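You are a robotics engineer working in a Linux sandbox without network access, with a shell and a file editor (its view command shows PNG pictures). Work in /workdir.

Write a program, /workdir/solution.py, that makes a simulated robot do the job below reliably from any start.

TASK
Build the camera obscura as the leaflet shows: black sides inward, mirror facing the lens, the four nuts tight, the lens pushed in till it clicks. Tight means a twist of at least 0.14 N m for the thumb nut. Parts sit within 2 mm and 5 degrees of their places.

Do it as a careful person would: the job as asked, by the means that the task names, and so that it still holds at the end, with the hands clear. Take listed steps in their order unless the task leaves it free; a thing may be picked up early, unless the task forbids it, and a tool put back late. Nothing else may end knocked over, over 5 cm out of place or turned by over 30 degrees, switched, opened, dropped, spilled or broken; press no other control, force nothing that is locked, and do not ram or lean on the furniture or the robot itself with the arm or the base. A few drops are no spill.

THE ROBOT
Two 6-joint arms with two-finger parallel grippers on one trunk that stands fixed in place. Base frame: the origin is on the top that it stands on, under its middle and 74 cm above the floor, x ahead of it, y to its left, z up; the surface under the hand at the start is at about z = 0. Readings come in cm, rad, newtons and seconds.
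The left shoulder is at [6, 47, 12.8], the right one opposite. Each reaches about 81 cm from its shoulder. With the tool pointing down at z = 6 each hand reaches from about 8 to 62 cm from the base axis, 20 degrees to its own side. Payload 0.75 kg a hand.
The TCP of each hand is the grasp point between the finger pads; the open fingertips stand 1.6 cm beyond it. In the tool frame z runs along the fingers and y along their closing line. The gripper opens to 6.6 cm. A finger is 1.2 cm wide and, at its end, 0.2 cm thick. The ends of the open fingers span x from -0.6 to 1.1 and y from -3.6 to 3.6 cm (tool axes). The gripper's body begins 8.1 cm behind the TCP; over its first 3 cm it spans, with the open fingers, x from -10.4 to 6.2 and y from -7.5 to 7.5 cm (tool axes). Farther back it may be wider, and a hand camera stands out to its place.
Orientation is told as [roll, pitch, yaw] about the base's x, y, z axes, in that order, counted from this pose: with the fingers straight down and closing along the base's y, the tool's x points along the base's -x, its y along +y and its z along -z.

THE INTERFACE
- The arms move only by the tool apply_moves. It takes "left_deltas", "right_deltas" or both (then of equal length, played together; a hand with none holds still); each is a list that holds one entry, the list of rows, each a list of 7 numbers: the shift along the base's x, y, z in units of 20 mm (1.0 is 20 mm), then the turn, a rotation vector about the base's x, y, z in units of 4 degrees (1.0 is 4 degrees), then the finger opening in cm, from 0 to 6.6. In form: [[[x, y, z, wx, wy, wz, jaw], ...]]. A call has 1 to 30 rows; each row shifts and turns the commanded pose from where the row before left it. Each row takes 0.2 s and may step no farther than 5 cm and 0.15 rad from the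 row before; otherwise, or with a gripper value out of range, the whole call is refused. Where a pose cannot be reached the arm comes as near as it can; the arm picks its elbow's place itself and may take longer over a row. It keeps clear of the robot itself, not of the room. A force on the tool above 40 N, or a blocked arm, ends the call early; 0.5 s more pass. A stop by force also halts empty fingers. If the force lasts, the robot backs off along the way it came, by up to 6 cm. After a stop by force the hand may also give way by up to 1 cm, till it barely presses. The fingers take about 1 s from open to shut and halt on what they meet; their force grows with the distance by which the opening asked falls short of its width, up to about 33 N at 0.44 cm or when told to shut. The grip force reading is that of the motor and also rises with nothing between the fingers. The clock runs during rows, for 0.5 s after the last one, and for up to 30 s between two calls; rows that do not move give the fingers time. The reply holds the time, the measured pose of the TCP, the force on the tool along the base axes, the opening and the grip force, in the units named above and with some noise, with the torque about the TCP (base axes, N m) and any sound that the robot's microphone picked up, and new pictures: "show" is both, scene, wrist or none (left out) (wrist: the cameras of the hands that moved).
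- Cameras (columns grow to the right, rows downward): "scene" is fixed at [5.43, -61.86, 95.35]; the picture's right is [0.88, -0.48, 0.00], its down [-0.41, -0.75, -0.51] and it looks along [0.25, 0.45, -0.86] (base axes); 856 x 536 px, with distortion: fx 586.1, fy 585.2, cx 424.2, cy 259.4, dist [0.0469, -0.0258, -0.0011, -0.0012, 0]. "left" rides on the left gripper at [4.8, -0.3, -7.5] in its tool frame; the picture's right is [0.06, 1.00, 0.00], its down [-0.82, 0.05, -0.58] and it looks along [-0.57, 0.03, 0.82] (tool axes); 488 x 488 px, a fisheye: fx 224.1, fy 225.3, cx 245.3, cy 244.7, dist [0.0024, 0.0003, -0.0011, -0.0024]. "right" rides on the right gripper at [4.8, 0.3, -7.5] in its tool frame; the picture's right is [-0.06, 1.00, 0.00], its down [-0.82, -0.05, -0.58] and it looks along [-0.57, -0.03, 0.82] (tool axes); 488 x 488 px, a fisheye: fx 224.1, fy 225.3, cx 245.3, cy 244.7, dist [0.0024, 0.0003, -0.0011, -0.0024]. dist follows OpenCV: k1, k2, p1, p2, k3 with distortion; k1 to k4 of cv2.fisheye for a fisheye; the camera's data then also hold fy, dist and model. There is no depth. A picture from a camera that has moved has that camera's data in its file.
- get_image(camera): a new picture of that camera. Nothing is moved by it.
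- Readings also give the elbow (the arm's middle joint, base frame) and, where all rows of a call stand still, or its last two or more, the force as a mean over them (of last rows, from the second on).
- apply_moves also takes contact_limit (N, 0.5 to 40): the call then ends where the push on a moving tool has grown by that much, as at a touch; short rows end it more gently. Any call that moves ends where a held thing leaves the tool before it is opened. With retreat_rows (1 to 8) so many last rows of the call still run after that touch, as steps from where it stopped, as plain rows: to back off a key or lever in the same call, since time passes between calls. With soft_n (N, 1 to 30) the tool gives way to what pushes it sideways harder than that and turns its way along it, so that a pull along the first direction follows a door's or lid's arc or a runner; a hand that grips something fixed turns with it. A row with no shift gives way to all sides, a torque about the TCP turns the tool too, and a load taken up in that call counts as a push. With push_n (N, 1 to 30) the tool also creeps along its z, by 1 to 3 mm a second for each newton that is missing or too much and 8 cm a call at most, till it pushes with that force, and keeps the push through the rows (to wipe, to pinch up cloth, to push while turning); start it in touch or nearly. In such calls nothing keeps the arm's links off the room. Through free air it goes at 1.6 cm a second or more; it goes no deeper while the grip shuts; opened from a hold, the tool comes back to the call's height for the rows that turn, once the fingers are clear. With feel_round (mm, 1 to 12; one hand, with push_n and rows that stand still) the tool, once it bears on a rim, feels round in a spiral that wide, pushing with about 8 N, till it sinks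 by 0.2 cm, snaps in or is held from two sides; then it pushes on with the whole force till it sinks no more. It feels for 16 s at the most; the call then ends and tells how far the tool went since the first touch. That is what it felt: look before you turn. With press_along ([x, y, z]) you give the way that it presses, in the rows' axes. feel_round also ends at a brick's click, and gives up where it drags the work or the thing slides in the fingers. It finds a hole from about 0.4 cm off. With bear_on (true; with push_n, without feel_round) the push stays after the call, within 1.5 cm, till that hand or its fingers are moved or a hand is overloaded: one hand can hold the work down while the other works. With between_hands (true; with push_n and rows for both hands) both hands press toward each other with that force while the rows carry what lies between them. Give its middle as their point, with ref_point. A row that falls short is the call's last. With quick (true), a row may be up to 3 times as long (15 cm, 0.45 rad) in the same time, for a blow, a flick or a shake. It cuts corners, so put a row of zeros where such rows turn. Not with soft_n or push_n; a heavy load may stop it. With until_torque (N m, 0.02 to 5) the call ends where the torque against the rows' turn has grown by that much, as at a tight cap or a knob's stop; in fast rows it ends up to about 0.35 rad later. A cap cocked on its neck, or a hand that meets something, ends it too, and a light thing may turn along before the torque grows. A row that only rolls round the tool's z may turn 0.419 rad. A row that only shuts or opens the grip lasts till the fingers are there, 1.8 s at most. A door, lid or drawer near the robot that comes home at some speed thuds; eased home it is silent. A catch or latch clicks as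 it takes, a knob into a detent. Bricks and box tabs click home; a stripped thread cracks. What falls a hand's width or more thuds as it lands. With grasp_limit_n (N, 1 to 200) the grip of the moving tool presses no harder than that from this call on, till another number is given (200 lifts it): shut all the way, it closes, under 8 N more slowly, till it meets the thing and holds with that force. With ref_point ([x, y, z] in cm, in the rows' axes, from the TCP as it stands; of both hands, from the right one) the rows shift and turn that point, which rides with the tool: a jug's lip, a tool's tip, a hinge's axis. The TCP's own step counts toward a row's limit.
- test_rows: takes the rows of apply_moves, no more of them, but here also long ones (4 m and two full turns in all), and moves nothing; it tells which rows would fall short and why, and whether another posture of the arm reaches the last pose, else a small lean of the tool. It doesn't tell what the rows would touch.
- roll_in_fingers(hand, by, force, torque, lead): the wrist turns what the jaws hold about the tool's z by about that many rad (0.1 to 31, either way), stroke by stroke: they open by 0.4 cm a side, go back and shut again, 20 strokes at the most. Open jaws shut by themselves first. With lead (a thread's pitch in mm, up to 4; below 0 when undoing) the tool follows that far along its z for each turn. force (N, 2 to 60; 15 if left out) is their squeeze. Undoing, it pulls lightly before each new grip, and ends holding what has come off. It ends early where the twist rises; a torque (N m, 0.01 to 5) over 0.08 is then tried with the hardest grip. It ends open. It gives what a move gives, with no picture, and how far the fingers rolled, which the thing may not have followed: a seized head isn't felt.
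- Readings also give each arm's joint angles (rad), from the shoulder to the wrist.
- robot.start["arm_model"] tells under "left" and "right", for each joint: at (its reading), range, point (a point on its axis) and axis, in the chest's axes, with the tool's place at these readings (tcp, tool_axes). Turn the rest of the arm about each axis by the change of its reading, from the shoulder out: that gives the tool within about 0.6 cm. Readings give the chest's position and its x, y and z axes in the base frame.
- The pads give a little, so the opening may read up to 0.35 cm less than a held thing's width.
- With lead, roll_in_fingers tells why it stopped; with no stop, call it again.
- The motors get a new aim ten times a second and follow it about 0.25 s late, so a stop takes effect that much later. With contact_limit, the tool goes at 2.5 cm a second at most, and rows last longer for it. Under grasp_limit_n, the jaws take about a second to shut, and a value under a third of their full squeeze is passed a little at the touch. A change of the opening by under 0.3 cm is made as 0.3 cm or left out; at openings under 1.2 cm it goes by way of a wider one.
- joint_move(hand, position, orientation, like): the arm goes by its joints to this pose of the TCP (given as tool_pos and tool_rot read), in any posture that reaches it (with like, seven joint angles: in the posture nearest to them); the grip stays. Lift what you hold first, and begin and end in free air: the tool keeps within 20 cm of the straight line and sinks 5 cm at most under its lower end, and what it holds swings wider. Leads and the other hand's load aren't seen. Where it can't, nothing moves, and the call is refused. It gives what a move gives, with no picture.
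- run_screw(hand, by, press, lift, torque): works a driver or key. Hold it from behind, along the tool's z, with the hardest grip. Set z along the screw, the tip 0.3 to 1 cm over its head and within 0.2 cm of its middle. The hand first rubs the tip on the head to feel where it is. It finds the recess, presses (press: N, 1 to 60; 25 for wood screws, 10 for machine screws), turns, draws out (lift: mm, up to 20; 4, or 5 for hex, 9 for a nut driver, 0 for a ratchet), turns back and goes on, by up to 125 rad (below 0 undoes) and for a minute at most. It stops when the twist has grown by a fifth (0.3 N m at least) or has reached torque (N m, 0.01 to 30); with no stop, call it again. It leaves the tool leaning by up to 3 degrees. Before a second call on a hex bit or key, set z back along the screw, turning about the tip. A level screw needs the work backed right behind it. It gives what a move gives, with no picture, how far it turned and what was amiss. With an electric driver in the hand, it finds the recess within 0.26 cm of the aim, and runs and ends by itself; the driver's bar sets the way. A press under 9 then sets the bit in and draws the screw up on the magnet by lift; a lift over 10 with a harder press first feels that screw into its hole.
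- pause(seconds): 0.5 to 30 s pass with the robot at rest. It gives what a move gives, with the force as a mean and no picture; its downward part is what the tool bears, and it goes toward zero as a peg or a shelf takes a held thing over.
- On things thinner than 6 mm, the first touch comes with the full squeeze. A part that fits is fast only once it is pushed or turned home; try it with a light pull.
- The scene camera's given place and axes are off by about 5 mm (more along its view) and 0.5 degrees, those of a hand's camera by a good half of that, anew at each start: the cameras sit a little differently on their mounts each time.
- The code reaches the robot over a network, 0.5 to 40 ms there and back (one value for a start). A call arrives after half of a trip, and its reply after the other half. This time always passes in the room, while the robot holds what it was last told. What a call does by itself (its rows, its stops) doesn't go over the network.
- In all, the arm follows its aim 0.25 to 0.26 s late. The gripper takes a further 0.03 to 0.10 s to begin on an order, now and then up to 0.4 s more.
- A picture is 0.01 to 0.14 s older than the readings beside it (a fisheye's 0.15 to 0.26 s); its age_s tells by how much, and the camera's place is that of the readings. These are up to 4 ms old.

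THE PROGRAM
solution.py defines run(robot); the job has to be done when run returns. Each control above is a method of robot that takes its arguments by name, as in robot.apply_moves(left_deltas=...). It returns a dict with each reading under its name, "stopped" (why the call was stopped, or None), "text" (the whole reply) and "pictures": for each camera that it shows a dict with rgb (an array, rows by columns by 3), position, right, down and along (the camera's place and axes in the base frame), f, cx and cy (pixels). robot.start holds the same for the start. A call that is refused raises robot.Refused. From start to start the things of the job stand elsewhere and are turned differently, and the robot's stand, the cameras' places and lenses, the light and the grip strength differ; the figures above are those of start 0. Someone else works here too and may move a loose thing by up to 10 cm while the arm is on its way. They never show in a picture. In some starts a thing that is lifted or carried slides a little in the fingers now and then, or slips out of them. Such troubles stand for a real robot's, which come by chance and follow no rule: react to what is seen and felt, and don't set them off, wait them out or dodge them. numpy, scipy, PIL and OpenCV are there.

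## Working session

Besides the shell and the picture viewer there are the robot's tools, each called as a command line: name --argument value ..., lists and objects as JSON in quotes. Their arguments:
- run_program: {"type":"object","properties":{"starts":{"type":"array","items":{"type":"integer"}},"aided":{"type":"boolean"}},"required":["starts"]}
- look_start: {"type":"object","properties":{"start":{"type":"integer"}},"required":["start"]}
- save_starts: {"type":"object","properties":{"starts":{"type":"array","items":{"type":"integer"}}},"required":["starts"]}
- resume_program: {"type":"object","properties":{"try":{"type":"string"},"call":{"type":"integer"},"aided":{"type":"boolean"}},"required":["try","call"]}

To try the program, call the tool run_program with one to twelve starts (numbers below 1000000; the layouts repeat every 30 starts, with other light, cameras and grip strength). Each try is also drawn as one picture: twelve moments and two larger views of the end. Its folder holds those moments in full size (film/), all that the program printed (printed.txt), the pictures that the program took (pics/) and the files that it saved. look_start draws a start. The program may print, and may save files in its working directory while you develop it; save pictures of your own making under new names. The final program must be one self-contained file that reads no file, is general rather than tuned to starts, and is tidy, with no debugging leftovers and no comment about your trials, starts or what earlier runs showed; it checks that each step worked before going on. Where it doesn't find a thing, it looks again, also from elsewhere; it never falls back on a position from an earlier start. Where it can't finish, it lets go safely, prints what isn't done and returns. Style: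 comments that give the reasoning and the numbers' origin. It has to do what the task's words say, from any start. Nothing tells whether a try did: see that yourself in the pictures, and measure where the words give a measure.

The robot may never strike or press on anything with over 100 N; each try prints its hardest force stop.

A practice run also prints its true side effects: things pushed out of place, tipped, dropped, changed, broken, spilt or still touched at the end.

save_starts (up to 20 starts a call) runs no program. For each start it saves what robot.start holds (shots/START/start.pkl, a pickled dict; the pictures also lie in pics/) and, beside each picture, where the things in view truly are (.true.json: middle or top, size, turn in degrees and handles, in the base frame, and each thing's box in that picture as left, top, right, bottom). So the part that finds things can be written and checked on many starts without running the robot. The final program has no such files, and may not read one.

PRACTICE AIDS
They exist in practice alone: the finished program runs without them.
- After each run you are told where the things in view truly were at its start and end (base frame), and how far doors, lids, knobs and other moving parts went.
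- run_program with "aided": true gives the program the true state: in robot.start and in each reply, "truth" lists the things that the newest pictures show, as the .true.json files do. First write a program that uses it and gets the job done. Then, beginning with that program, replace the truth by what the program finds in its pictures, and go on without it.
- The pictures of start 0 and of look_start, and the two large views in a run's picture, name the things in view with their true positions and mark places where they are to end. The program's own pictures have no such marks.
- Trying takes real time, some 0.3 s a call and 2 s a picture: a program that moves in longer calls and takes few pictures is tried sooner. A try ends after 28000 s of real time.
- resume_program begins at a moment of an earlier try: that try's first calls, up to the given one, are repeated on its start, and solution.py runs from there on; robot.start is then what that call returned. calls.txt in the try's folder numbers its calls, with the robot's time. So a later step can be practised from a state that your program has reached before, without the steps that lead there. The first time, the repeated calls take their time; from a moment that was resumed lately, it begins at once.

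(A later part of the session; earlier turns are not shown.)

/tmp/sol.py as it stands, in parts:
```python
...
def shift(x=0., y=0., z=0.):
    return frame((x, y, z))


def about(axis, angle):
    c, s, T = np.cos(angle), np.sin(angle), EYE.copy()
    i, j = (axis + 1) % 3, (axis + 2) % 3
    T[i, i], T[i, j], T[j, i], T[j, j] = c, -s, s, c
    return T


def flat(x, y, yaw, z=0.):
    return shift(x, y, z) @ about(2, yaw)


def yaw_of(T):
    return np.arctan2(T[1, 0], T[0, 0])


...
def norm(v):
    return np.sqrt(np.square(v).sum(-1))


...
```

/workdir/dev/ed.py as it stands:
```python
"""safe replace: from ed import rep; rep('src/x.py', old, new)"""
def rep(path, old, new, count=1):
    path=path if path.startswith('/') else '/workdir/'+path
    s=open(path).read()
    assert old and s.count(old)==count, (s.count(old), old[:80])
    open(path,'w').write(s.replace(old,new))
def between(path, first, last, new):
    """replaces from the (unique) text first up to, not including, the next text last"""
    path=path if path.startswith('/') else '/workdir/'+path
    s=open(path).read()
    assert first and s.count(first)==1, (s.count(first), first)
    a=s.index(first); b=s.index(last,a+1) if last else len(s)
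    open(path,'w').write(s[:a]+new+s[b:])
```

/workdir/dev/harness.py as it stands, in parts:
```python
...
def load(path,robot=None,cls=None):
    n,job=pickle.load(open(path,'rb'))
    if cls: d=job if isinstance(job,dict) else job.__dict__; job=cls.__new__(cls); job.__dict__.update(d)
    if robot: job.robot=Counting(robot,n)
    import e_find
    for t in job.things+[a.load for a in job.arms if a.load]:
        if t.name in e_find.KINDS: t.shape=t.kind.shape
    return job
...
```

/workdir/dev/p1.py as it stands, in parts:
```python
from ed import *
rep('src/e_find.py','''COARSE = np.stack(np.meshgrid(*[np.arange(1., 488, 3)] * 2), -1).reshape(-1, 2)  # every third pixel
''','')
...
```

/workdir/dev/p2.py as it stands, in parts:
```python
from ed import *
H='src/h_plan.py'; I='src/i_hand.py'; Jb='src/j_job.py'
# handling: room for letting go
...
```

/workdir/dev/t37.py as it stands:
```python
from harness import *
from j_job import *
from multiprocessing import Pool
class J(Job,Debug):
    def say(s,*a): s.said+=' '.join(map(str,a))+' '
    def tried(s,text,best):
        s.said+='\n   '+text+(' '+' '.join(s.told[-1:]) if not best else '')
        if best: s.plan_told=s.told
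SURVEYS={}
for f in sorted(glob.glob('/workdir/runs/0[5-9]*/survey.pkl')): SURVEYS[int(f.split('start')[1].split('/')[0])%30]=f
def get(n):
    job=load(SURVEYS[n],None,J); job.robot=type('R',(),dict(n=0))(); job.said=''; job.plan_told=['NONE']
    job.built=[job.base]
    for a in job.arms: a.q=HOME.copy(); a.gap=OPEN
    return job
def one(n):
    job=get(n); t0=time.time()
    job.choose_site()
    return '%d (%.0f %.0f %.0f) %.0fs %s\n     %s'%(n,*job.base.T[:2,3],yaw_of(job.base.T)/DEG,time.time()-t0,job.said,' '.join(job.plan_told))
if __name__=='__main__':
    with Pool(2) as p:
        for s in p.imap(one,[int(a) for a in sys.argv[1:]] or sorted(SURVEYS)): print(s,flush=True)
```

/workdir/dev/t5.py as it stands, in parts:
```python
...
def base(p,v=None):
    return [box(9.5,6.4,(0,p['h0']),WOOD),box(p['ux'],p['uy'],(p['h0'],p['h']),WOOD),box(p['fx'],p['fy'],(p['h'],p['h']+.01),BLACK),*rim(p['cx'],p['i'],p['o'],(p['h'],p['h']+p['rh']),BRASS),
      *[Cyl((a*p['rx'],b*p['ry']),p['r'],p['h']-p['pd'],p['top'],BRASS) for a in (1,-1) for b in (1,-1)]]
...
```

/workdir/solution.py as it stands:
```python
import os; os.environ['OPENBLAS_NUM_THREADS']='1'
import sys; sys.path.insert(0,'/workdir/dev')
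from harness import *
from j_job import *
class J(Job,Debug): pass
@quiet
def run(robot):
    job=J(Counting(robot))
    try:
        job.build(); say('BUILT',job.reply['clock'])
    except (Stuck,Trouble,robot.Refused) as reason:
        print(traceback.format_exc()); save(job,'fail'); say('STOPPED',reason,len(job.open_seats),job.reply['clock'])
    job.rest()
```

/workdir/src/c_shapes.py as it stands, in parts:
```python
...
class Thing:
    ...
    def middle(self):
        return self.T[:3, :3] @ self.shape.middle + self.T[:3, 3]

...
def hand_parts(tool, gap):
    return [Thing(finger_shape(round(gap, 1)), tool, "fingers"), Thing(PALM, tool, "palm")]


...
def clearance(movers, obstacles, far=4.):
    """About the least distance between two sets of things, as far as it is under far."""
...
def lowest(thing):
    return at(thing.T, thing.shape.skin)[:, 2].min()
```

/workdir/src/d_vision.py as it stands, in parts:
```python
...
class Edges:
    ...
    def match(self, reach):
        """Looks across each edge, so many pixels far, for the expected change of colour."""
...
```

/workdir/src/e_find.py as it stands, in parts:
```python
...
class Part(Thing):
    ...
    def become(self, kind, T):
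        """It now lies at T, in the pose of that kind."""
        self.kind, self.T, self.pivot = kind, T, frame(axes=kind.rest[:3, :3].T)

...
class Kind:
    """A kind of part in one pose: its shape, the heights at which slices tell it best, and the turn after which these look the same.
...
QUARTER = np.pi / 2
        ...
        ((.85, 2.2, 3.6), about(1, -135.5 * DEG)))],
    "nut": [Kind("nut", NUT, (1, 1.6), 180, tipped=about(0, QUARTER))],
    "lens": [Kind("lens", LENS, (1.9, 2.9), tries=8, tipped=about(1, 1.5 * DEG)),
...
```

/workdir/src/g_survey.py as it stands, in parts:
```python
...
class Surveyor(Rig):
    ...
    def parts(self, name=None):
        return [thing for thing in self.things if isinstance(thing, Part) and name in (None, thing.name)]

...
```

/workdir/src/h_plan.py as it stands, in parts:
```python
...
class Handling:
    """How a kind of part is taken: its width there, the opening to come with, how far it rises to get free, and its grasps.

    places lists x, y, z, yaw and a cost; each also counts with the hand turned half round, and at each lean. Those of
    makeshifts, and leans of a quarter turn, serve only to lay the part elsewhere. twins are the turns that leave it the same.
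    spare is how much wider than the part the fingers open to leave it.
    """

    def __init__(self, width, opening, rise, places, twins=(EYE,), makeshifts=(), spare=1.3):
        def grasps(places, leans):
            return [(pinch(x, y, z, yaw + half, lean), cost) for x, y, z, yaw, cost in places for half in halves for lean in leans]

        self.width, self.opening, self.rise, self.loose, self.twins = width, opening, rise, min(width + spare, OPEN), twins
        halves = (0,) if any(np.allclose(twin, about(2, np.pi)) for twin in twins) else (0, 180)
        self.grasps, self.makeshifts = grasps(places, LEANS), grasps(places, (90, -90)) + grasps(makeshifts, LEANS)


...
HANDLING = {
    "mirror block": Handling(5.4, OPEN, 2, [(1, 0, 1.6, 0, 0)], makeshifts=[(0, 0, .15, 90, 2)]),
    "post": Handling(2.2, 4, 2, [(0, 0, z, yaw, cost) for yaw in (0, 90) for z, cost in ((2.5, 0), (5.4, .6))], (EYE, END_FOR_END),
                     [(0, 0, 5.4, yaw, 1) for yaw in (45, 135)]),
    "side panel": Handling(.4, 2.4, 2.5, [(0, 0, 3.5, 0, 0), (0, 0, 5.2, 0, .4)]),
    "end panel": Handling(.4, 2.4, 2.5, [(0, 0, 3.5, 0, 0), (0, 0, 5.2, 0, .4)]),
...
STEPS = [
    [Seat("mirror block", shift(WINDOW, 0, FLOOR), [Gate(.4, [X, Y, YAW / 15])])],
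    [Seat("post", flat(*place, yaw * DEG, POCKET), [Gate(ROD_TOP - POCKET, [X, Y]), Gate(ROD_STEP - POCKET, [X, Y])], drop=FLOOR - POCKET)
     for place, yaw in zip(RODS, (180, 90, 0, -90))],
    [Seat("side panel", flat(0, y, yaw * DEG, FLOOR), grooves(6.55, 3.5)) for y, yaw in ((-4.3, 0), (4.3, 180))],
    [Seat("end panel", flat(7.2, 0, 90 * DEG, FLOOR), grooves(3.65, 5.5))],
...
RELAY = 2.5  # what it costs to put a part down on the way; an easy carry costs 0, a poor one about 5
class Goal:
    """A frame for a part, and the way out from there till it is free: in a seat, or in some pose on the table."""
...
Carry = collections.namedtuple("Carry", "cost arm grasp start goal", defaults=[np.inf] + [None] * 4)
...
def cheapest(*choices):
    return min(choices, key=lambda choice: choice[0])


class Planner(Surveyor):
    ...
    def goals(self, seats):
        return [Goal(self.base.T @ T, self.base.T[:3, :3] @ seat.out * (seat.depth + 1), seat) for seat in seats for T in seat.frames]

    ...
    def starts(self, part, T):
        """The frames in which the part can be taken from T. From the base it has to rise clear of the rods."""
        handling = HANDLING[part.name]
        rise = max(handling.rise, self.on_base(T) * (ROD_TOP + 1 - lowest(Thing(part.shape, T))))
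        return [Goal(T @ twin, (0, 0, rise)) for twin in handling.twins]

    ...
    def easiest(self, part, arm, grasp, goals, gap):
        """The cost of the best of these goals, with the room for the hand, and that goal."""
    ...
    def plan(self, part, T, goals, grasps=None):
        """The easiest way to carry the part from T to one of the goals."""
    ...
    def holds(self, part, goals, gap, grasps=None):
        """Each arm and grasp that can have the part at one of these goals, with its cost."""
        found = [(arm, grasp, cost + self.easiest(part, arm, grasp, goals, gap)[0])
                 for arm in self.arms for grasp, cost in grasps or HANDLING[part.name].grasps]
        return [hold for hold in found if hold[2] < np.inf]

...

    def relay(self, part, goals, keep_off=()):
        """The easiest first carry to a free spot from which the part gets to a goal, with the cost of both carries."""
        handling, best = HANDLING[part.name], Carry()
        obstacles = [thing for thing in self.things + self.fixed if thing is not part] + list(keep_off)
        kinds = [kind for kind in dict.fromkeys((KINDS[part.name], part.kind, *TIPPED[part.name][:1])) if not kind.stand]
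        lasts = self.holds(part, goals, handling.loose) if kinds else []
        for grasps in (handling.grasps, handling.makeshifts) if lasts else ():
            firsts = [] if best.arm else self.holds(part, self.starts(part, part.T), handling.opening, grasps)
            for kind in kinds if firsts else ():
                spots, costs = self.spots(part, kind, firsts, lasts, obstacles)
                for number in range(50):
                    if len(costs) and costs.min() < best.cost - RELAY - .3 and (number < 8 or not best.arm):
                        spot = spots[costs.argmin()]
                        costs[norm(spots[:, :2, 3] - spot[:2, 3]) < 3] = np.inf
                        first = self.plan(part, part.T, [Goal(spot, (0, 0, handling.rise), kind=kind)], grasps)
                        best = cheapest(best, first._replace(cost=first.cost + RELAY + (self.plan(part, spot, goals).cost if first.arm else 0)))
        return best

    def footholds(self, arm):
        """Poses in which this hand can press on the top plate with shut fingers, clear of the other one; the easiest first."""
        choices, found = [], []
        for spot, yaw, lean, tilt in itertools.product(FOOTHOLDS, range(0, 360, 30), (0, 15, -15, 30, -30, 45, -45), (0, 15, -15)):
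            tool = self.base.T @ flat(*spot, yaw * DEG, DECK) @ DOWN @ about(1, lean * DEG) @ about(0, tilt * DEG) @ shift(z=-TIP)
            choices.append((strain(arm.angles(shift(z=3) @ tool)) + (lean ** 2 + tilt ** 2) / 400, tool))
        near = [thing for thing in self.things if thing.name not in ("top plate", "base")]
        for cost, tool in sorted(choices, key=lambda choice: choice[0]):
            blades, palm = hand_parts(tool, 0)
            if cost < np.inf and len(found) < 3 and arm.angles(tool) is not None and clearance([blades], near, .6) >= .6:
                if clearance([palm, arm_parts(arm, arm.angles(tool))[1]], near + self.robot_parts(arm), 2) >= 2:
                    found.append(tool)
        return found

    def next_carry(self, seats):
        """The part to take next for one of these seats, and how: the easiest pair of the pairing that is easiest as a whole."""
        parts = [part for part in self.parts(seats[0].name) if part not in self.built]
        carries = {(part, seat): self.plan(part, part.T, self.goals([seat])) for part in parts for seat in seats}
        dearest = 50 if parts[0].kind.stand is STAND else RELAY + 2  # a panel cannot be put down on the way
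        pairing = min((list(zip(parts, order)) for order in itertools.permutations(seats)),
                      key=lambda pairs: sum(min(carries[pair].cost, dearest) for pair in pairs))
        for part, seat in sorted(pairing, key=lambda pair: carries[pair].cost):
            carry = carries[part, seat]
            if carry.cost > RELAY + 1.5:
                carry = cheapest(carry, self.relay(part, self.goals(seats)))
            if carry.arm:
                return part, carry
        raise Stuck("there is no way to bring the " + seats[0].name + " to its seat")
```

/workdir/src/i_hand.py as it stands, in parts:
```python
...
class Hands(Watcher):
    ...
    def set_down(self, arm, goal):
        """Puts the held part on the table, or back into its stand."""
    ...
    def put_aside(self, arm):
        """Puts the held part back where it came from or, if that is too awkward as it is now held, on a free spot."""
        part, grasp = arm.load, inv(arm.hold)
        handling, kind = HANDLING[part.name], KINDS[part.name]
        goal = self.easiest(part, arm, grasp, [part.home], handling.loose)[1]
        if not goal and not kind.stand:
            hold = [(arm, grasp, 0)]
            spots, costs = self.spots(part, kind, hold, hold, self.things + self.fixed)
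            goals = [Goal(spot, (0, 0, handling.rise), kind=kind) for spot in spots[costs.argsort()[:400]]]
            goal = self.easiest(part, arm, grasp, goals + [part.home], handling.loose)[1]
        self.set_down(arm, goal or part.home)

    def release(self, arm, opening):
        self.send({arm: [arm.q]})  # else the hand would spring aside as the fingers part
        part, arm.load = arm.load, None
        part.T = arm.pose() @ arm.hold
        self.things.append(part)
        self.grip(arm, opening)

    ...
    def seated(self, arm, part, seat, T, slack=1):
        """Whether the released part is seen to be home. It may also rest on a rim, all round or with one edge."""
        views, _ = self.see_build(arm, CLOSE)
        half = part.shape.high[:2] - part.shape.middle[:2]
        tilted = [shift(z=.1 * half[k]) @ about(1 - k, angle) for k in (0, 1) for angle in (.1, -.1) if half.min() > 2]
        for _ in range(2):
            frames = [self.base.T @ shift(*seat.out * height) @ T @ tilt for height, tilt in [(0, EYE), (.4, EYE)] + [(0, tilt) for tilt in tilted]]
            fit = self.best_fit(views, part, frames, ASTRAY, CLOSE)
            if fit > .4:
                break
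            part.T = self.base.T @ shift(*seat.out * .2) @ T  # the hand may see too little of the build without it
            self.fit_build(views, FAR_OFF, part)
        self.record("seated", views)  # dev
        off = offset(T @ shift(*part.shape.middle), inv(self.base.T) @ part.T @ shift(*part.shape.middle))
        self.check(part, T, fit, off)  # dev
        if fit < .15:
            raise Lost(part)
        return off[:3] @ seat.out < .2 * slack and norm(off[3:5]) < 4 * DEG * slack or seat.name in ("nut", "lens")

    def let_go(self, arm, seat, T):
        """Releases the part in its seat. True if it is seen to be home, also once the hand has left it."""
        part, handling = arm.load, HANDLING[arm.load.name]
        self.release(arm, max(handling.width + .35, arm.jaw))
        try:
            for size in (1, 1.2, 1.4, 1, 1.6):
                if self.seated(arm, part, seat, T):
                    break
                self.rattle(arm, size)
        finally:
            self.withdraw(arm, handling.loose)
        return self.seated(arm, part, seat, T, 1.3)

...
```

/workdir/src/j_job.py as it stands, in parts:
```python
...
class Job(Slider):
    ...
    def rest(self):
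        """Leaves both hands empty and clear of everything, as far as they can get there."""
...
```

```bash
cd /workdir/dev && cat > p3.py <<'EOF'
from ed import *
I='src/i_hand.py'
rep(I,'''norm(off[3:5]) < 4 * DEG * slack or seat.name in ("nut", "lens")
''','''norm(off[3:5]) < 4 * DEG * slack
''')
rep(I,'''        part, handling = arm.load, HANDLING[arm.load.name]
        self.release(arm, max(handling.width + .35, arm.jaw))
        try:
            for size in (1, 1.2, 1.4, 1, 1.6):
''','''        part, handling = arm.load, HANDLING[arm.load.name]
        fast = seat.name in ("nut", "lens")  # these have been felt or heard to be home
        self.release(arm, max(handling.width + .35, arm.jaw))
        try:
            for size in () if fast else (1, 1.2, 1.4, 1, 1.6):
''')
rep(I,'return self.seated(arm, part, seat, T, 1.3)','return fast or self.seated(arm, part, seat, T, 1.3)')
rep('dev/t37.py','''    job.built=[job.base]
''','''    job.built=[job.base]
    if not any(t.name=='crock' for t in job.things):
        import json
        c=[t for f in glob.glob('/workdir/shots/%d/pics/*.true.json'%n) for t in (lambda d:d['things'] if isinstance(d,dict) else d)(json.load(open(f))) if 'crock' in t['name'] or 'pencil' in t['name']]
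        if c: job.things.append(Thing(CORNER,shift(y=min(79,c[0]['centre'][1]+11)),'crock'))
        else: job.said+='(no crock)'
''')
EOF
python p3.py; cd ../src; python -c "import j_job"; cd ../dev; (OPENBLAS_NUM_THREADS=1 timeout 570 python t37.py > /tmp/plans.txt 2>&1; grep -c . /tmp/plans.txt; python - <<'EOF'
import re
t=open('/tmp/plans.txt').read()
for m in re.finditer(r'^(\d+) \((.*?)\) (\d+)s(.*?)\n     (\S.*)$',t,re.S|re.M):
    pass
blocks=re.split(r'\n(?=\d+ \()',t)
for b in blocks:
    L=b.strip().split('\n'); ex=[float(x) for x in re.findall(r'exact (\S+)',b)]
    print(L[0][:40],'best',min(ex) if ex else None,'n',len(ex),'|',' '.join(w for w in L[-1].split() if re.match(r'\w\w:[lr](\d+)/',w) and int(re.match(r'\w\w:[lr](\d+)/',w)[1])>=4), L[-1].split()[-1])
EOF
)
```

```text
131
0 (25 -8 -3) 16s (no crock) best 24.0 n 1 | LE:r5/41/114 3
1 (26 -12 -77) 14s (no crock) best 28.0 n 1 | LE:r6/52/113 3
2 (31 -1 -164) 16s (no crock) best 26.0 n 1 |  3
3 (19 -2 -87) 16s (no crock) best 26.0 n 1 | LE:l4/41/118 3
4 (25 15 -135) 15s (no crock) best 24.0 n 1 |  3
5 (30 14 -87) 30s (no crock) best 34.0 n 3 | po:r8/60/75 3
6 (20 22 61) 19s (no crock) best 27.0 n 2 | LE:r4/30/101 3
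7 (30 -13 -16) 13s (no crock) best 31.0 n 1 | nu:l4/0/39 3
8 (22 -7 -89) 13s (no crock) best 26.0 n 1 | LE:r7/52/115 3
9 (35 -13 -13) 22s (no crock) best 37.0 n 3 | en:l6/45/52 3
10 (37 -1 -97) 18s (no crock) best 31.0 n 2 | LE:r4/52/57 3
11 (26 4 -9) 17s (no crock) best 24.0 n 1 | LE:l5/41/121 3
12 (25 -6 -78) 14s (no crock) best 25.0 n 1 | LE:r5/41/116 3
13 (16 -11 -7) 19s (no crock) best 27.0 n 2 |  3
14 (33 10 -81) 30s (no crock) best 34.0 n 3 |  3
15 (38 -11 -85) 14s (no crock) best 40.0 n 1 | LE:r6/30/66 3
16 (34 -3 -88) 46s (no crock) best 35.0 n 7 | LE:r5/64/51 3
17 (32 -8 -92) 12s (no crock) best 30.0 n 1 |  3
18 (20 9 0) 17s (no crock) best 25.0 n 1 | LE:l5/41/115 3
19 (33 -1 -98) 15s (no crock) best 30.0 n 1 |  3
20 (34 -8 -84) 29s (no crock) best 31.0 n 4 |  3
21 (17 3 94) 13s (no crock) best 19.0 n 1 | le:l4/30/42 LE:r4/60/111 3
22 (16 0 0) 36s (no crock) best 29.0 n 3 | LE:l7/69/121 3
23 (25 -13 -177) 15s (no crock) best 23.0 n 1 |  3
24 (17 -9 -102) 17s (no crock) best 25.0 n 1 | LE:r5/41/61 3
25 (31 -0 -88) 15s (no crock) best 30.0 n 1 |  3
26 (37 -4 -82) 41s (no crock) best 34.0 n 5 |  3
27 (29 -8 -108) 51s (no crock) best 38.0 n 10 | nu:r4/0/68 LE:r4/45/69 3
28 (42 1 81) 17s (no crock) best 40.0 n 3 | po:l4/45/60 3
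29 (34 -10 -102) 30s (no crock) best 37.0 n 7 |  3
```

```bash
cd /workdir/dev && cat > t60.py <<'EOF'
from harness import *
from j_job import *
class J(Job,Debug): pass
for n in (41,53,30,36):
    job=load('/workdir/runs/062_start%d/fail.pkl'%n,None,J); job.robot=type('R',(),dict(n=0))()
    part=(job.parts('mirror block') or [None])[0]
    print(n,'base',job.base.T[:2,3],yaw_of(job.base.T)/DEG,[a.load for a in job.arms])
    if not part: continue
    print('  part in base',at(inv(job.base.T),part.middle),'kind',([KINDS[part.name]]+TIPPED[part.name]).index(part.kind),'\n',part.T)
    h=HANDLING[part.name]
    for g in (h.grasps,h.makeshifts):
        print('  holds',[(a.name,round(c,1)) for a,_,c in job.holds(part,job.starts(part,part.T),h.opening,g)])
    print('  lasts',len(job.holds(part,job.goals(STEPS[0]),h.loose)))
    c=job.relay(part,job.goals(STEPS[0])); print('  relay',c.cost,c.arm and c.arm.name)
EOF
python t60.py; tail -12 ../runs/062_start41/log.txt | cut -c1-200; grep -h "mirror" ../runs/062_start{41,53}/printed.txt | head
```

```text
41 base [23.24  0.32] -9.976380160115783 [None, None]
  part in base [  0.82 -33.4    2.31] kind 3 
 [[  0.     1.     0.03  18.18]
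 [ -0.     0.03  -1.   -29.63]
 [ -1.     0.     0.     2.7 ]
 [  0.     0.     0.     1.  ]]
  holds []
  holds [('right', np.float64(0.0)), ('right', np.float64(0.0))]
  lasts 13
  relay inf None
53 base [18.44  1.29] 159.37997930996514 [None, None]
  part in base [-20.55  42.66   2.6 ] kind 3 
 [[ -0.     0.08  -1.    25.74]
 [  0.    -1.    -0.08 -45.62]
 [ -1.    -0.     0.     2.71]
 [  0.     0.     0.     1.  ]]
  holds []
  holds [('right', np.float64(0.0))]
  lasts 12
  relay inf None
30 base [21.22 -2.89] 7.729861683243508 [None, None]
36 base [15.24  5.11] -168.37286543525082 [<e_find.Part object at 0x7fd7317f6750>, None]
  File "/workdir/src/j_job.py", line 295, in persist
    result, lost = self.recover(lost, seats) if lost else action(), None
                                                          ~~~~~~^^
  File "/workdir/src/j_job.py", line 311, in <lambda>
    self.open_seats.remove(self.persist(lambda: self.carry_out(*self.next_carry(seats)), seats))
                                                                ~~~~~~~~~~~~~~~^^^^^^^
  File "/workdir/src/h_plan.py", line 270, in next_carry
    raise Stuck("there is no way to bring the " + seats[0].name + " to its seat")
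f_rig.Stuck: there is no way to bring the mirror block to its seat

[fail] call 158 t=342 cpu=113
STOPPED there is no way to bring the mirror block to its seat 17 342.5
BLE the mirror block does not go into its seat #141
TROUBLE the mirror block is lost #154
LOST mirror block [ 18. -29.   3.] #154
STOPPED there is no way to bring the mirror block to its seat 17 342.5
BLE the mirror block does not go into its seat #146
TROUBLE the mirror block is lost #158
LOST mirror block [ 24. -50.   3.] #158
STOPPED there is no way to bring the mirror block to its seat 17 355.6
```

```bash
cd /workdir/dev && cat > p4.py <<'EOF'
from ed import *
H='src/h_plan.py'; I='src/i_hand.py'
rep(H,'''    def relay(self, part, goals, keep_off=()):
        """The easiest first carry to a free spot from which the part gets to a goal, with the cost of both carries."""
''','''    def upright_spots(self, part, holds):
        """The easiest free spots on which to stand the part upright with one of these holds."""
        kind = KINDS[part.name]
        spots, costs = self.spots(part, kind, holds, holds, [thing for thing in self.things + self.fixed if thing is not part])
        return [Goal(spot, (0, 0, HANDLING[part.name].rise), kind=kind) for spot in spots[costs.argsort()[:200]]]

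    def relay(self, part, goals, keep_off=(), onward=None):
        """The easiest first carry to a free spot from which the part gets to a goal, with the cost of both carries.
        onward are the grasps for the second carry, if not the usual ones."""
''')
rep(H,'lasts = self.holds(part, goals, handling.loose) if kinds else []','lasts = self.holds(part, goals, handling.loose, onward) if kinds else []')
rep(H,'''                        best = cheapest(best, first._replace(cost=first.cost + RELAY + (self.plan(part, spot, goals).cost if first.arm else 0)))
''','''                        second = self.plan(part, spot, goals, onward) if first.arm else first
                        best = cheapest(best, first._replace(cost=first.cost + RELAY + second.cost))
''')
rep(H,'''    def footholds(self, arm):''','''    def righting(self, part):
        """For a fallen part that has to be put down twice on its way: a carry that stands it up, or lays it where it can be stood up."""
        handling = HANDLING[part.name]
        grasps = [(grasp, cost) for grasp, cost in handling.grasps + handling.makeshifts if max((part.T @ grasp)[2, 2], grasp[2, 2]) < -.45]
        goals = self.upright_spots(part, [(arm, *grasp) for arm in self.arms for grasp in grasps])
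        carry = self.plan(part, part.T, goals, grasps) if grasps and goals else Carry()
        return self.relay(part, goals, onward=grasps) if grasps and goals and not carry.arm else carry

    def footholds(self, arm):''')
rep(H,'''            if carry.arm:
                return part, carry
''','''            if not carry.arm and part.kind in TIPPED[part.name]:
                carry = self.righting(part)
            if carry.arm:
                return part, carry
''')
between(I,'''        handling, kind = HANDLING[part.name], KINDS[part.name]
''','''        self.set_down(arm, goal or''','''        goal = self.easiest(part, arm, grasp, [part.home], HANDLING[part.name].loose)[1]
        if not goal and not KINDS[part.name].stand:
            goal = self.easiest(part, arm, grasp, self.upright_spots(part, [(arm, grasp, 0)]) + [part.home], HANDLING[part.name].loose)[1]
''')
EOF
python p4.py; cat > t61.py <<'EOF'
"""fallen parts: chains of carries to the seat"""
import os; os.environ['OPENBLAS_NUM_THREADS']='1'
from harness import *
from j_job import *
class J(Job,Debug): pass
rng=np.random.default_rng(int(sys.argv[1]))
for n,name,step,seat in ((41,'mirror block','fail',0),(53,'mirror block','fail',0),(50,'lens','step8',9),(51,'nut','step5',6)):
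  if int(sys.argv[1])!=(n in (53,51)): continue
  for k,kind in enumerate([None]*(step=='fail')+TIPPED[name]*(2 if name!='mirror block' else 1)):
    job=load('/workdir/runs/062_start%d/%s.pkl'%(n,step),None,J); job.robot=type('R',(),dict(n=0))()
    part=[p for p in job.parts(name) if p not in job.built][0]
    if name=='nut': job.things=[t for t in job.things if t.name!='nut' or t is part]
    if kind:
        for _ in range(99):
            part.become(kind,flat(*(job.base.T[:2,3]+rng.uniform(-22,22,2)),rng.uniform(0,6.3))@kind.rest)
            if clearance([part],[t for t in job.things+job.fixed if t is not part])>2: break
    out='%d %s kind %d at %s:'%(n,name,([KINDS[name]]+TIPPED[name]).index(part.kind),part.middle.round()); t0=time.time()
    try:
        for _ in range(5):
            p,c=job.next_carry(STEPS[seat][:1]); out+=' %s%.1f'%(c.arm.name[0],c.cost)
            if c.goal.seat: out+=' SEAT'; break
            part.become(c.goal.kind,c.goal.T); out+='>k%d'%([KINDS[name]]+TIPPED[name]).index(part.kind)
    except Stuck as e: out+=' STUCK'
    print(out,'%.0fs'%(time.time()-t0),flush=True)
EOF
timeout 500 python t61.py 0 & timeout 500 python t61.py 1; wait
```

```text
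53 mirror block kind 3 at [ 23. -46.   3.]: r4.9>k3 r4.7>k0 r0.0 SEAT 4s
53 mirror block kind 1 at [-2. 12.  3.]: l8.9>k0 l0.0 SEAT 0s
53 mirror block kind 2 at [ 16. -15.   3.]: r11.6>k0 r0.0 SEAT 0s
53 mirror block kind 3 at [  9. -14.   3.]: r4.3>k0 r0.0 SEAT 0s
53 mirror block kind 4 at [ 19. -16.   0.]: STUCK 0s
51 nut kind 1 at [30.  8.  1.]: STUCK 0s
51 nut kind 1 at [-2.  9.  1.]: STUCK 0s
41 mirror block kind 3 at [ 18. -33.   3.]: r4.3>k3 r4.3>k0 r0.0 SEAT 8s
41 mirror block kind 1 at [ 2. 14.  3.]: STUCK 1s
41 mirror block kind 2 at [42. 14.  3.]: STUCK 1s
41 mirror block kind 3 at [ 4. 15.  3.]: STUCK 1s
41 mirror block kind 4 at [  4. -19.   0.]: STUCK 0s
50 lens kind 1 at [ 6. 19.  2.]: l5.0 SEAT 2s
50 lens kind 2 at [35. -7.  2.]: r8.0>k1 r2.9 SEAT 2s
50 lens kind 3 at [17. 15.  2.]: l6.0>k3 r2.9 SEAT 1s
50 lens kind 1 at [13. 11.  2.]: l6.1>k1 r3.4 SEAT 2s
50 lens kind 2 at [36. -5.  2.]: r8.0>k1 r2.9 SEAT 2s
50 lens kind 3 at [41. -2.  2.]: r3.0 SEAT 0s
```

```bash
cd /workdir/dev && cat > t62.py <<'EOF'
from harness import *
from j_job import *
class J(Job,Debug): pass
job=load('/workdir/runs/062_start51/step5.pkl',None,J); job.robot=type('R',(),dict(n=0))()
part=job.parts('nut')[0]; h=HANDLING['nut']
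print([len(job.holds(part,job.goals([s]),h.loose)) for s in STEPS[6]])
kind=TIPPED['nut'][0]
for xy,yaw in (((30,8),0),((30,-28),1),((10,28),2)):
    part.become(kind,flat(*xy,yaw)@kind.rest)
    print(part.middle,clearance([part],[t for t in job.things if t is not part]),[(a.name,round(c,1),round(np.arccos(-g[2,2])/DEG)) for a,g,c in job.holds(part,job.starts(part,part.T),h.opening)])
    c=job.relay(part,job.goals(STEPS[6])); print(c.cost)
job=load('/workdir/runs/062_start41/fail.pkl',None,J); job.robot=type('R',(),dict(n=0))()
part=job.parts('mirror block')[0]; h=HANDLING['mirror block']
for k in (0,1,2):
  for xy in ((2,14),(42,14),(30,-20)):
    out=''
    for yaw in range(0,360,60):
        kind=TIPPED['mirror block'][k]; part.become(kind,flat(*xy,yaw*DEG)@kind.rest)
        try: out+=' %.0f'%job.next_carry(STEPS[0])[1].cost
        except Stuck: out+=' X(%d)'%len(job.holds(part,job.starts(part,part.T),h.opening,h.grasps+h.makeshifts))
    print(k+1,xy,out)
EOF
OPENBLAS_NUM_THREADS=1 python t62.py
```

```text
[1, 1, 2, 2]
[30.    8.    1.04] 2.769444210216677 []
inf
[ 30.   -28.     1.04] 0.8909681972879728 []
inf
[10.   28.    1.04] 4.0 [('left', np.float64(1.8), 60), ('left', np.float64(0.6), 60)]
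inf
1 (2, 14)  X(0) X(0) X(0) X(0) 7 X(0)
1 (42, 14)  10 11 9 X(0) X(0) X(0)
1 (30, -20)  8 8 7 10 7 11
2 (2, 14)  X(0) 6 X(0) X(0) X(0) X(0)
2 (42, 14)  X(0) X(0) X(0) 10 11 9
2 (30, -20)  10 7 11 8 8 7
3 (2, 14)  4 X(0) 5 4 X(0) 4
3 (42, 14)  4 5 4 5 X(0) 6
3 (30, -20)  X(0) X(0) X(0) X(0) X(0) X(0)
```

```bash
cd /workdir/dev && python - <<'EOF'
from ed import *
H='src/h_plan.py'
rep(H,'grasps(places, (90, -90)) +','grasps(places, (90, -90, 50, -50)) +')
rep(H,'''    makeshifts, and leans of a quarter turn, serve only to lay the part elsewhere. twins are the turns that leave it the same.
    spare is how much wider than the part the fingers open to leave it.''','''    makeshifts, and the leans that suit a fallen part, serve only to lay it elsewhere. twins are the turns that leave it the same.
    spare is how much wider than the part the fingers open to leave it.''')
EOF
OPENBLAS_NUM_THREADS=1 python t62.py | head -7; cd /workdir; cp -r src backup/src_0300; cat solution.py | head -3
```

```text
[1, 1, 2, 2]
[30.    8.    1.04] 2.769444210216677 []
inf
[ 30.   -28.     1.04] 0.8909681972879728 []
inf
[10.   28.    1.04] 4.0 [('left', np.float64(1.8), 60), ('left', np.float64(0.6), 60)]
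inf
import os; os.environ['OPENBLAS_NUM_THREADS']='1'
import sys; sys.path.insert(0,'/workdir/dev')
from harness import *
```

```bash
cd /workdir/dev && cat > t62.py <<'EOF'
from harness import *
from j_job import *
class J(Job,Debug): pass
job=load('/workdir/runs/062_start51/step5.pkl',None,J); job.robot=type('R',(),dict(n=0))()
part=job.parts('nut')[0]; h=HANDLING['nut']
kind=TIPPED['nut'][0]
for g,c in h.grasps+h.makeshifts:
    f,p=hand_parts(g,3.8); T=kind.rest@about(2,0)
    lo=[]
    for tw in h.twins:
        tool=kind.rest@tw@g
        if abs(tool[2,1])<.1: f2,p2=hand_parts(tool,3.8); lo.append((round(lowest(f2),2),round(lowest(p2),1),round(np.arccos(-tool[2,2])/DEG)))
    print(round(np.arctan2(g[0,2],-g[2,2])/DEG),'upright %.2f %.1f'%(lowest(f),lowest(p)),'lying',np.array(lo).tolist())
EOF
OPENBLAS_NUM_THREADS=1 python t62.py
```

```text
0 upright 0.20 8.5 lying [[-2.41, -5.2, 90.0], [-1.46, -9.4, 90.0]]
-15 upright 0.21 7.0 lying [[-0.78, -3.0, 75.0], [-3.76, -13.0, 105.0]]
15 upright 0.22 6.8 lying [[-4.68, -10.3, 105.0], [-0.01, -6.7, 75.0]]
-30 upright 0.22 3.6 lying [[0.03, -0.5, 60.0], [-5.73, -15.8, 120.0]]
30 upright 0.21 4.7 lying [[-6.55, -15.8, 120.0], [0.53, -3.4, 60.0]]
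-45 upright 0.24 -0.1 lying [[0.01, 2.0, 45.0], [-7.24, -20.2, 135.0]]
45 upright 0.21 2.2 lying [[-7.91, -20.2, 135.0], [0.42, 0.1, 45.0]]
-60 upright 0.24 -3.7 lying [[0.06, 4.5, 30.0], [-8.18, -23.1, 150.0]]
60 upright 0.21 -0.4 lying [[-8.65, -23.1, 150.0], [0.34, 3.7, 30.0]]
-90 upright -2.07 -10.0 lying [[0.34, 8.6, 0.0], [-8.16, -24.0, 180.0]]
90 upright -2.49 -5.2 lying [[-8.16, -24.0, 180.0], [0.34, 8.6, 0.0]]
-50 upright 0.24 -1.3 lying [[0.02, 2.9, 40.0], [-7.62, -21.3, 140.0]]
50 upright 0.21 1.4 lying [[-8.23, -21.3, 140.0], [0.39, 1.3, 40.0]]
```

```bash
cd /workdir/dev && cat > t62.py <<'EOF'
from harness import *
from j_job import *
class J(Job,Debug): pass
job=load('/workdir/runs/062_start51/step5.pkl',None,J); job.robot=type('R',(),dict(n=0))()
part=job.parts('nut')[0]; h=HANDLING['nut']
kind=TIPPED['nut'][0]
print([(t.name,t.middle.round()) for t in job.things if t not in job.built],job.base.middle)
for xy in ((10,28),(25,30),(35,25),(12,-25)):
  out=''
  for yaw in range(0,180,30):
    part.become(kind,flat(*xy,yaw*DEG)@kind.rest)
    firsts=job.holds(part,job.starts(part,part.T),h.opening,h.makeshifts)
    out+=' %s'%[round(np.arctan2(g[0,2],-g[2,2])/DEG) for a,g,c in firsts]
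    try: c=job.next_carry(STEPS[6][:1]+STEPS[6][1:]) if 0 else job.relay(part,job.goals(STEPS[6])); out+=' %.0f'%c.cost
    except Stuck: out+=' X'
  print(xy,out)
EOF
OPENBLAS_NUM_THREADS=1 python t62.py
```

```text
[('leaflet', array([62., -3., 14.])), ('hood', array([38.,  4.,  3.])), ('lens', array([ 34., -32.,   3.])), ('stand', array([ 34., -31.,   1.])), ('stand', array([34., 25.,  1.])), ('stand', array([23., 22.,  1.])), ('stand', array([37., 39.,  1.])), ('stand', array([25., 37.,  1.])), ('screen', array([ 52., -42.,   1.])), ('nut', array([60., 30.,  1.])), ('nut', array([30., -4.,  1.])), ('nut', array([39., -8.,  1.])), ('nut', array([ 36., -24.,   1.]))] [17.36  2.94  5.57]
(10, 28)  [-90, 90] inf [-90, 90] inf [-90, 90] inf [-90, 90] inf [-90, 90] inf [-90, 90] inf
(25, 30)  [-90, 90, 50] 6 [-90, 90, 50] 5 [-90, 90] inf [-90, 90, 50] 5 [-90, 90] inf [-90, 90] inf
(35, 25)  [] inf [] inf [] inf [] inf [] inf [] inf
(12, -25)  [-90, 90] inf [-90, 90, 50] 6 [-90, 90, 50] 5 [-90, 90, 50] 5 [-90, 90, 50] 5 [-90, 90, 50] 6
```

```bash
cd /workdir/dev && python - <<'EOF'
from ed import *
H='src/h_plan.py'
rep(H,'''        grasps = [(grasp, cost) for grasp, cost in handling.grasps + handling.makeshifts if max((part.T @ grasp)[2, 2], grasp[2, 2]) < -.45]
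''','''        grasps = [(grasp, cost) for grasp, cost in handling.grasps + handling.makeshifts  # those that point down in both poses
                  if max((part.T @ handling.twins @ grasp)[:, 2, 2].min(), grasp[2, 2]) < -.55]
''')
EOF
sed -i 's/c=job.next_carry(STEPS\[6\]\[:1\]+STEPS\[6\]\[1:\]) if 0 else job.relay(part,job.goals(STEPS\[6\]))/c=job.righting(part)/' t62.py; OPENBLAS_NUM_THREADS=1 python t62.py | tail -4; OPENBLAS_NUM_THREADS=1 python t61.py 1 | head -3
```

```text
(10, 28)  [-90, 90] inf [-90, 90] inf [-90, 90] inf [-90, 90] inf [-90, 90] inf [-90, 90] inf
(25, 30)  [-90, 90, 50] 3 [-90, 90, 50] 2 [-90, 90] inf [-90, 90, 50] 2 [-90, 90] inf [-90, 90] inf
(35, 25)  [] inf [] inf [] inf [] inf [] inf [] inf
(12, -25)  [-90, 90] inf [-90, 90, 50] 3 [-90, 90, 50] 2 [-90, 90, 50] 2 [-90, 90, 50] 2 [-90, 90, 50] 3
53 mirror block kind 3 at [ 23. -46.   3.]: r3.9>k3 r4.3>k0 r0.0 SEAT 2s
53 mirror block kind 1 at [-2. 12.  3.]: l8.9>k0 l0.0 SEAT 0s
53 mirror block kind 2 at [ 16. -15.   3.]: r11.6>k0 r0.0 SEAT 0sTraceback (most recent call last):
  File "/workdir/dev/t61.py", line 24, in <module>
    print(out,'%.0fs'%(time.time()-t0),flush=True)
    ~~~~~^^^^^^^^^^^^^^^^^^^^^^^^^^^^^^^^^^^^^^^^^
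BrokenPipeError: [Errno 32] Broken pipe
Exception ignored on flushing sys.stdout:
BrokenPipeError: [Errno 32] Broken pipe
```

```bash
cd /workdir/dev && python - <<'EOF'
from ed import *
rep('src/e_find.py','Kind("nut", NUT, (1, 1.6), 180, tipped=about(0, QUARTER))','Kind("nut", NUT, (1, 1.6), 180, tipped=about(1, -QUARTER))')
EOF
OPENBLAS_NUM_THREADS=1 python t62.py | tail -4;  sed -i 's/-QUARTER))\],$/QUARTER))],/;' /dev/null; grep -n '"nut": \[Kind' ../src/e_find.py
```

```text
(10, 28)  [-90, 90, 50] 2 [-90, 90, 50] 2 [-90, 90, 50] 2 [-90, 90] 7 [-90, 90] 7 [-90, 90] 8
(25, 30)  [-90, 90, 50] 3 [-90, 90, 50] 2 [-90, 90, 50] 3 [-90, 90, 50] 3 [-90, 90, 50] 2 [-90, 90] 6
(35, 25)  [] inf [] inf [] inf [] inf [] inf [] inf
(12, -25)  [-90, 90, 50] 2 [-90, 90, 50] 2 [-90, 90] 6 [-90, 90] 6 [-90, 90, 50] 3 [-90, 90, 50] 2
227:    "nut": [Kind("nut", NUT, (1, 1.6), 180, tipped=about(1, -QUARTER))],sed: couldn't edit /dev/null: not a regular file
```

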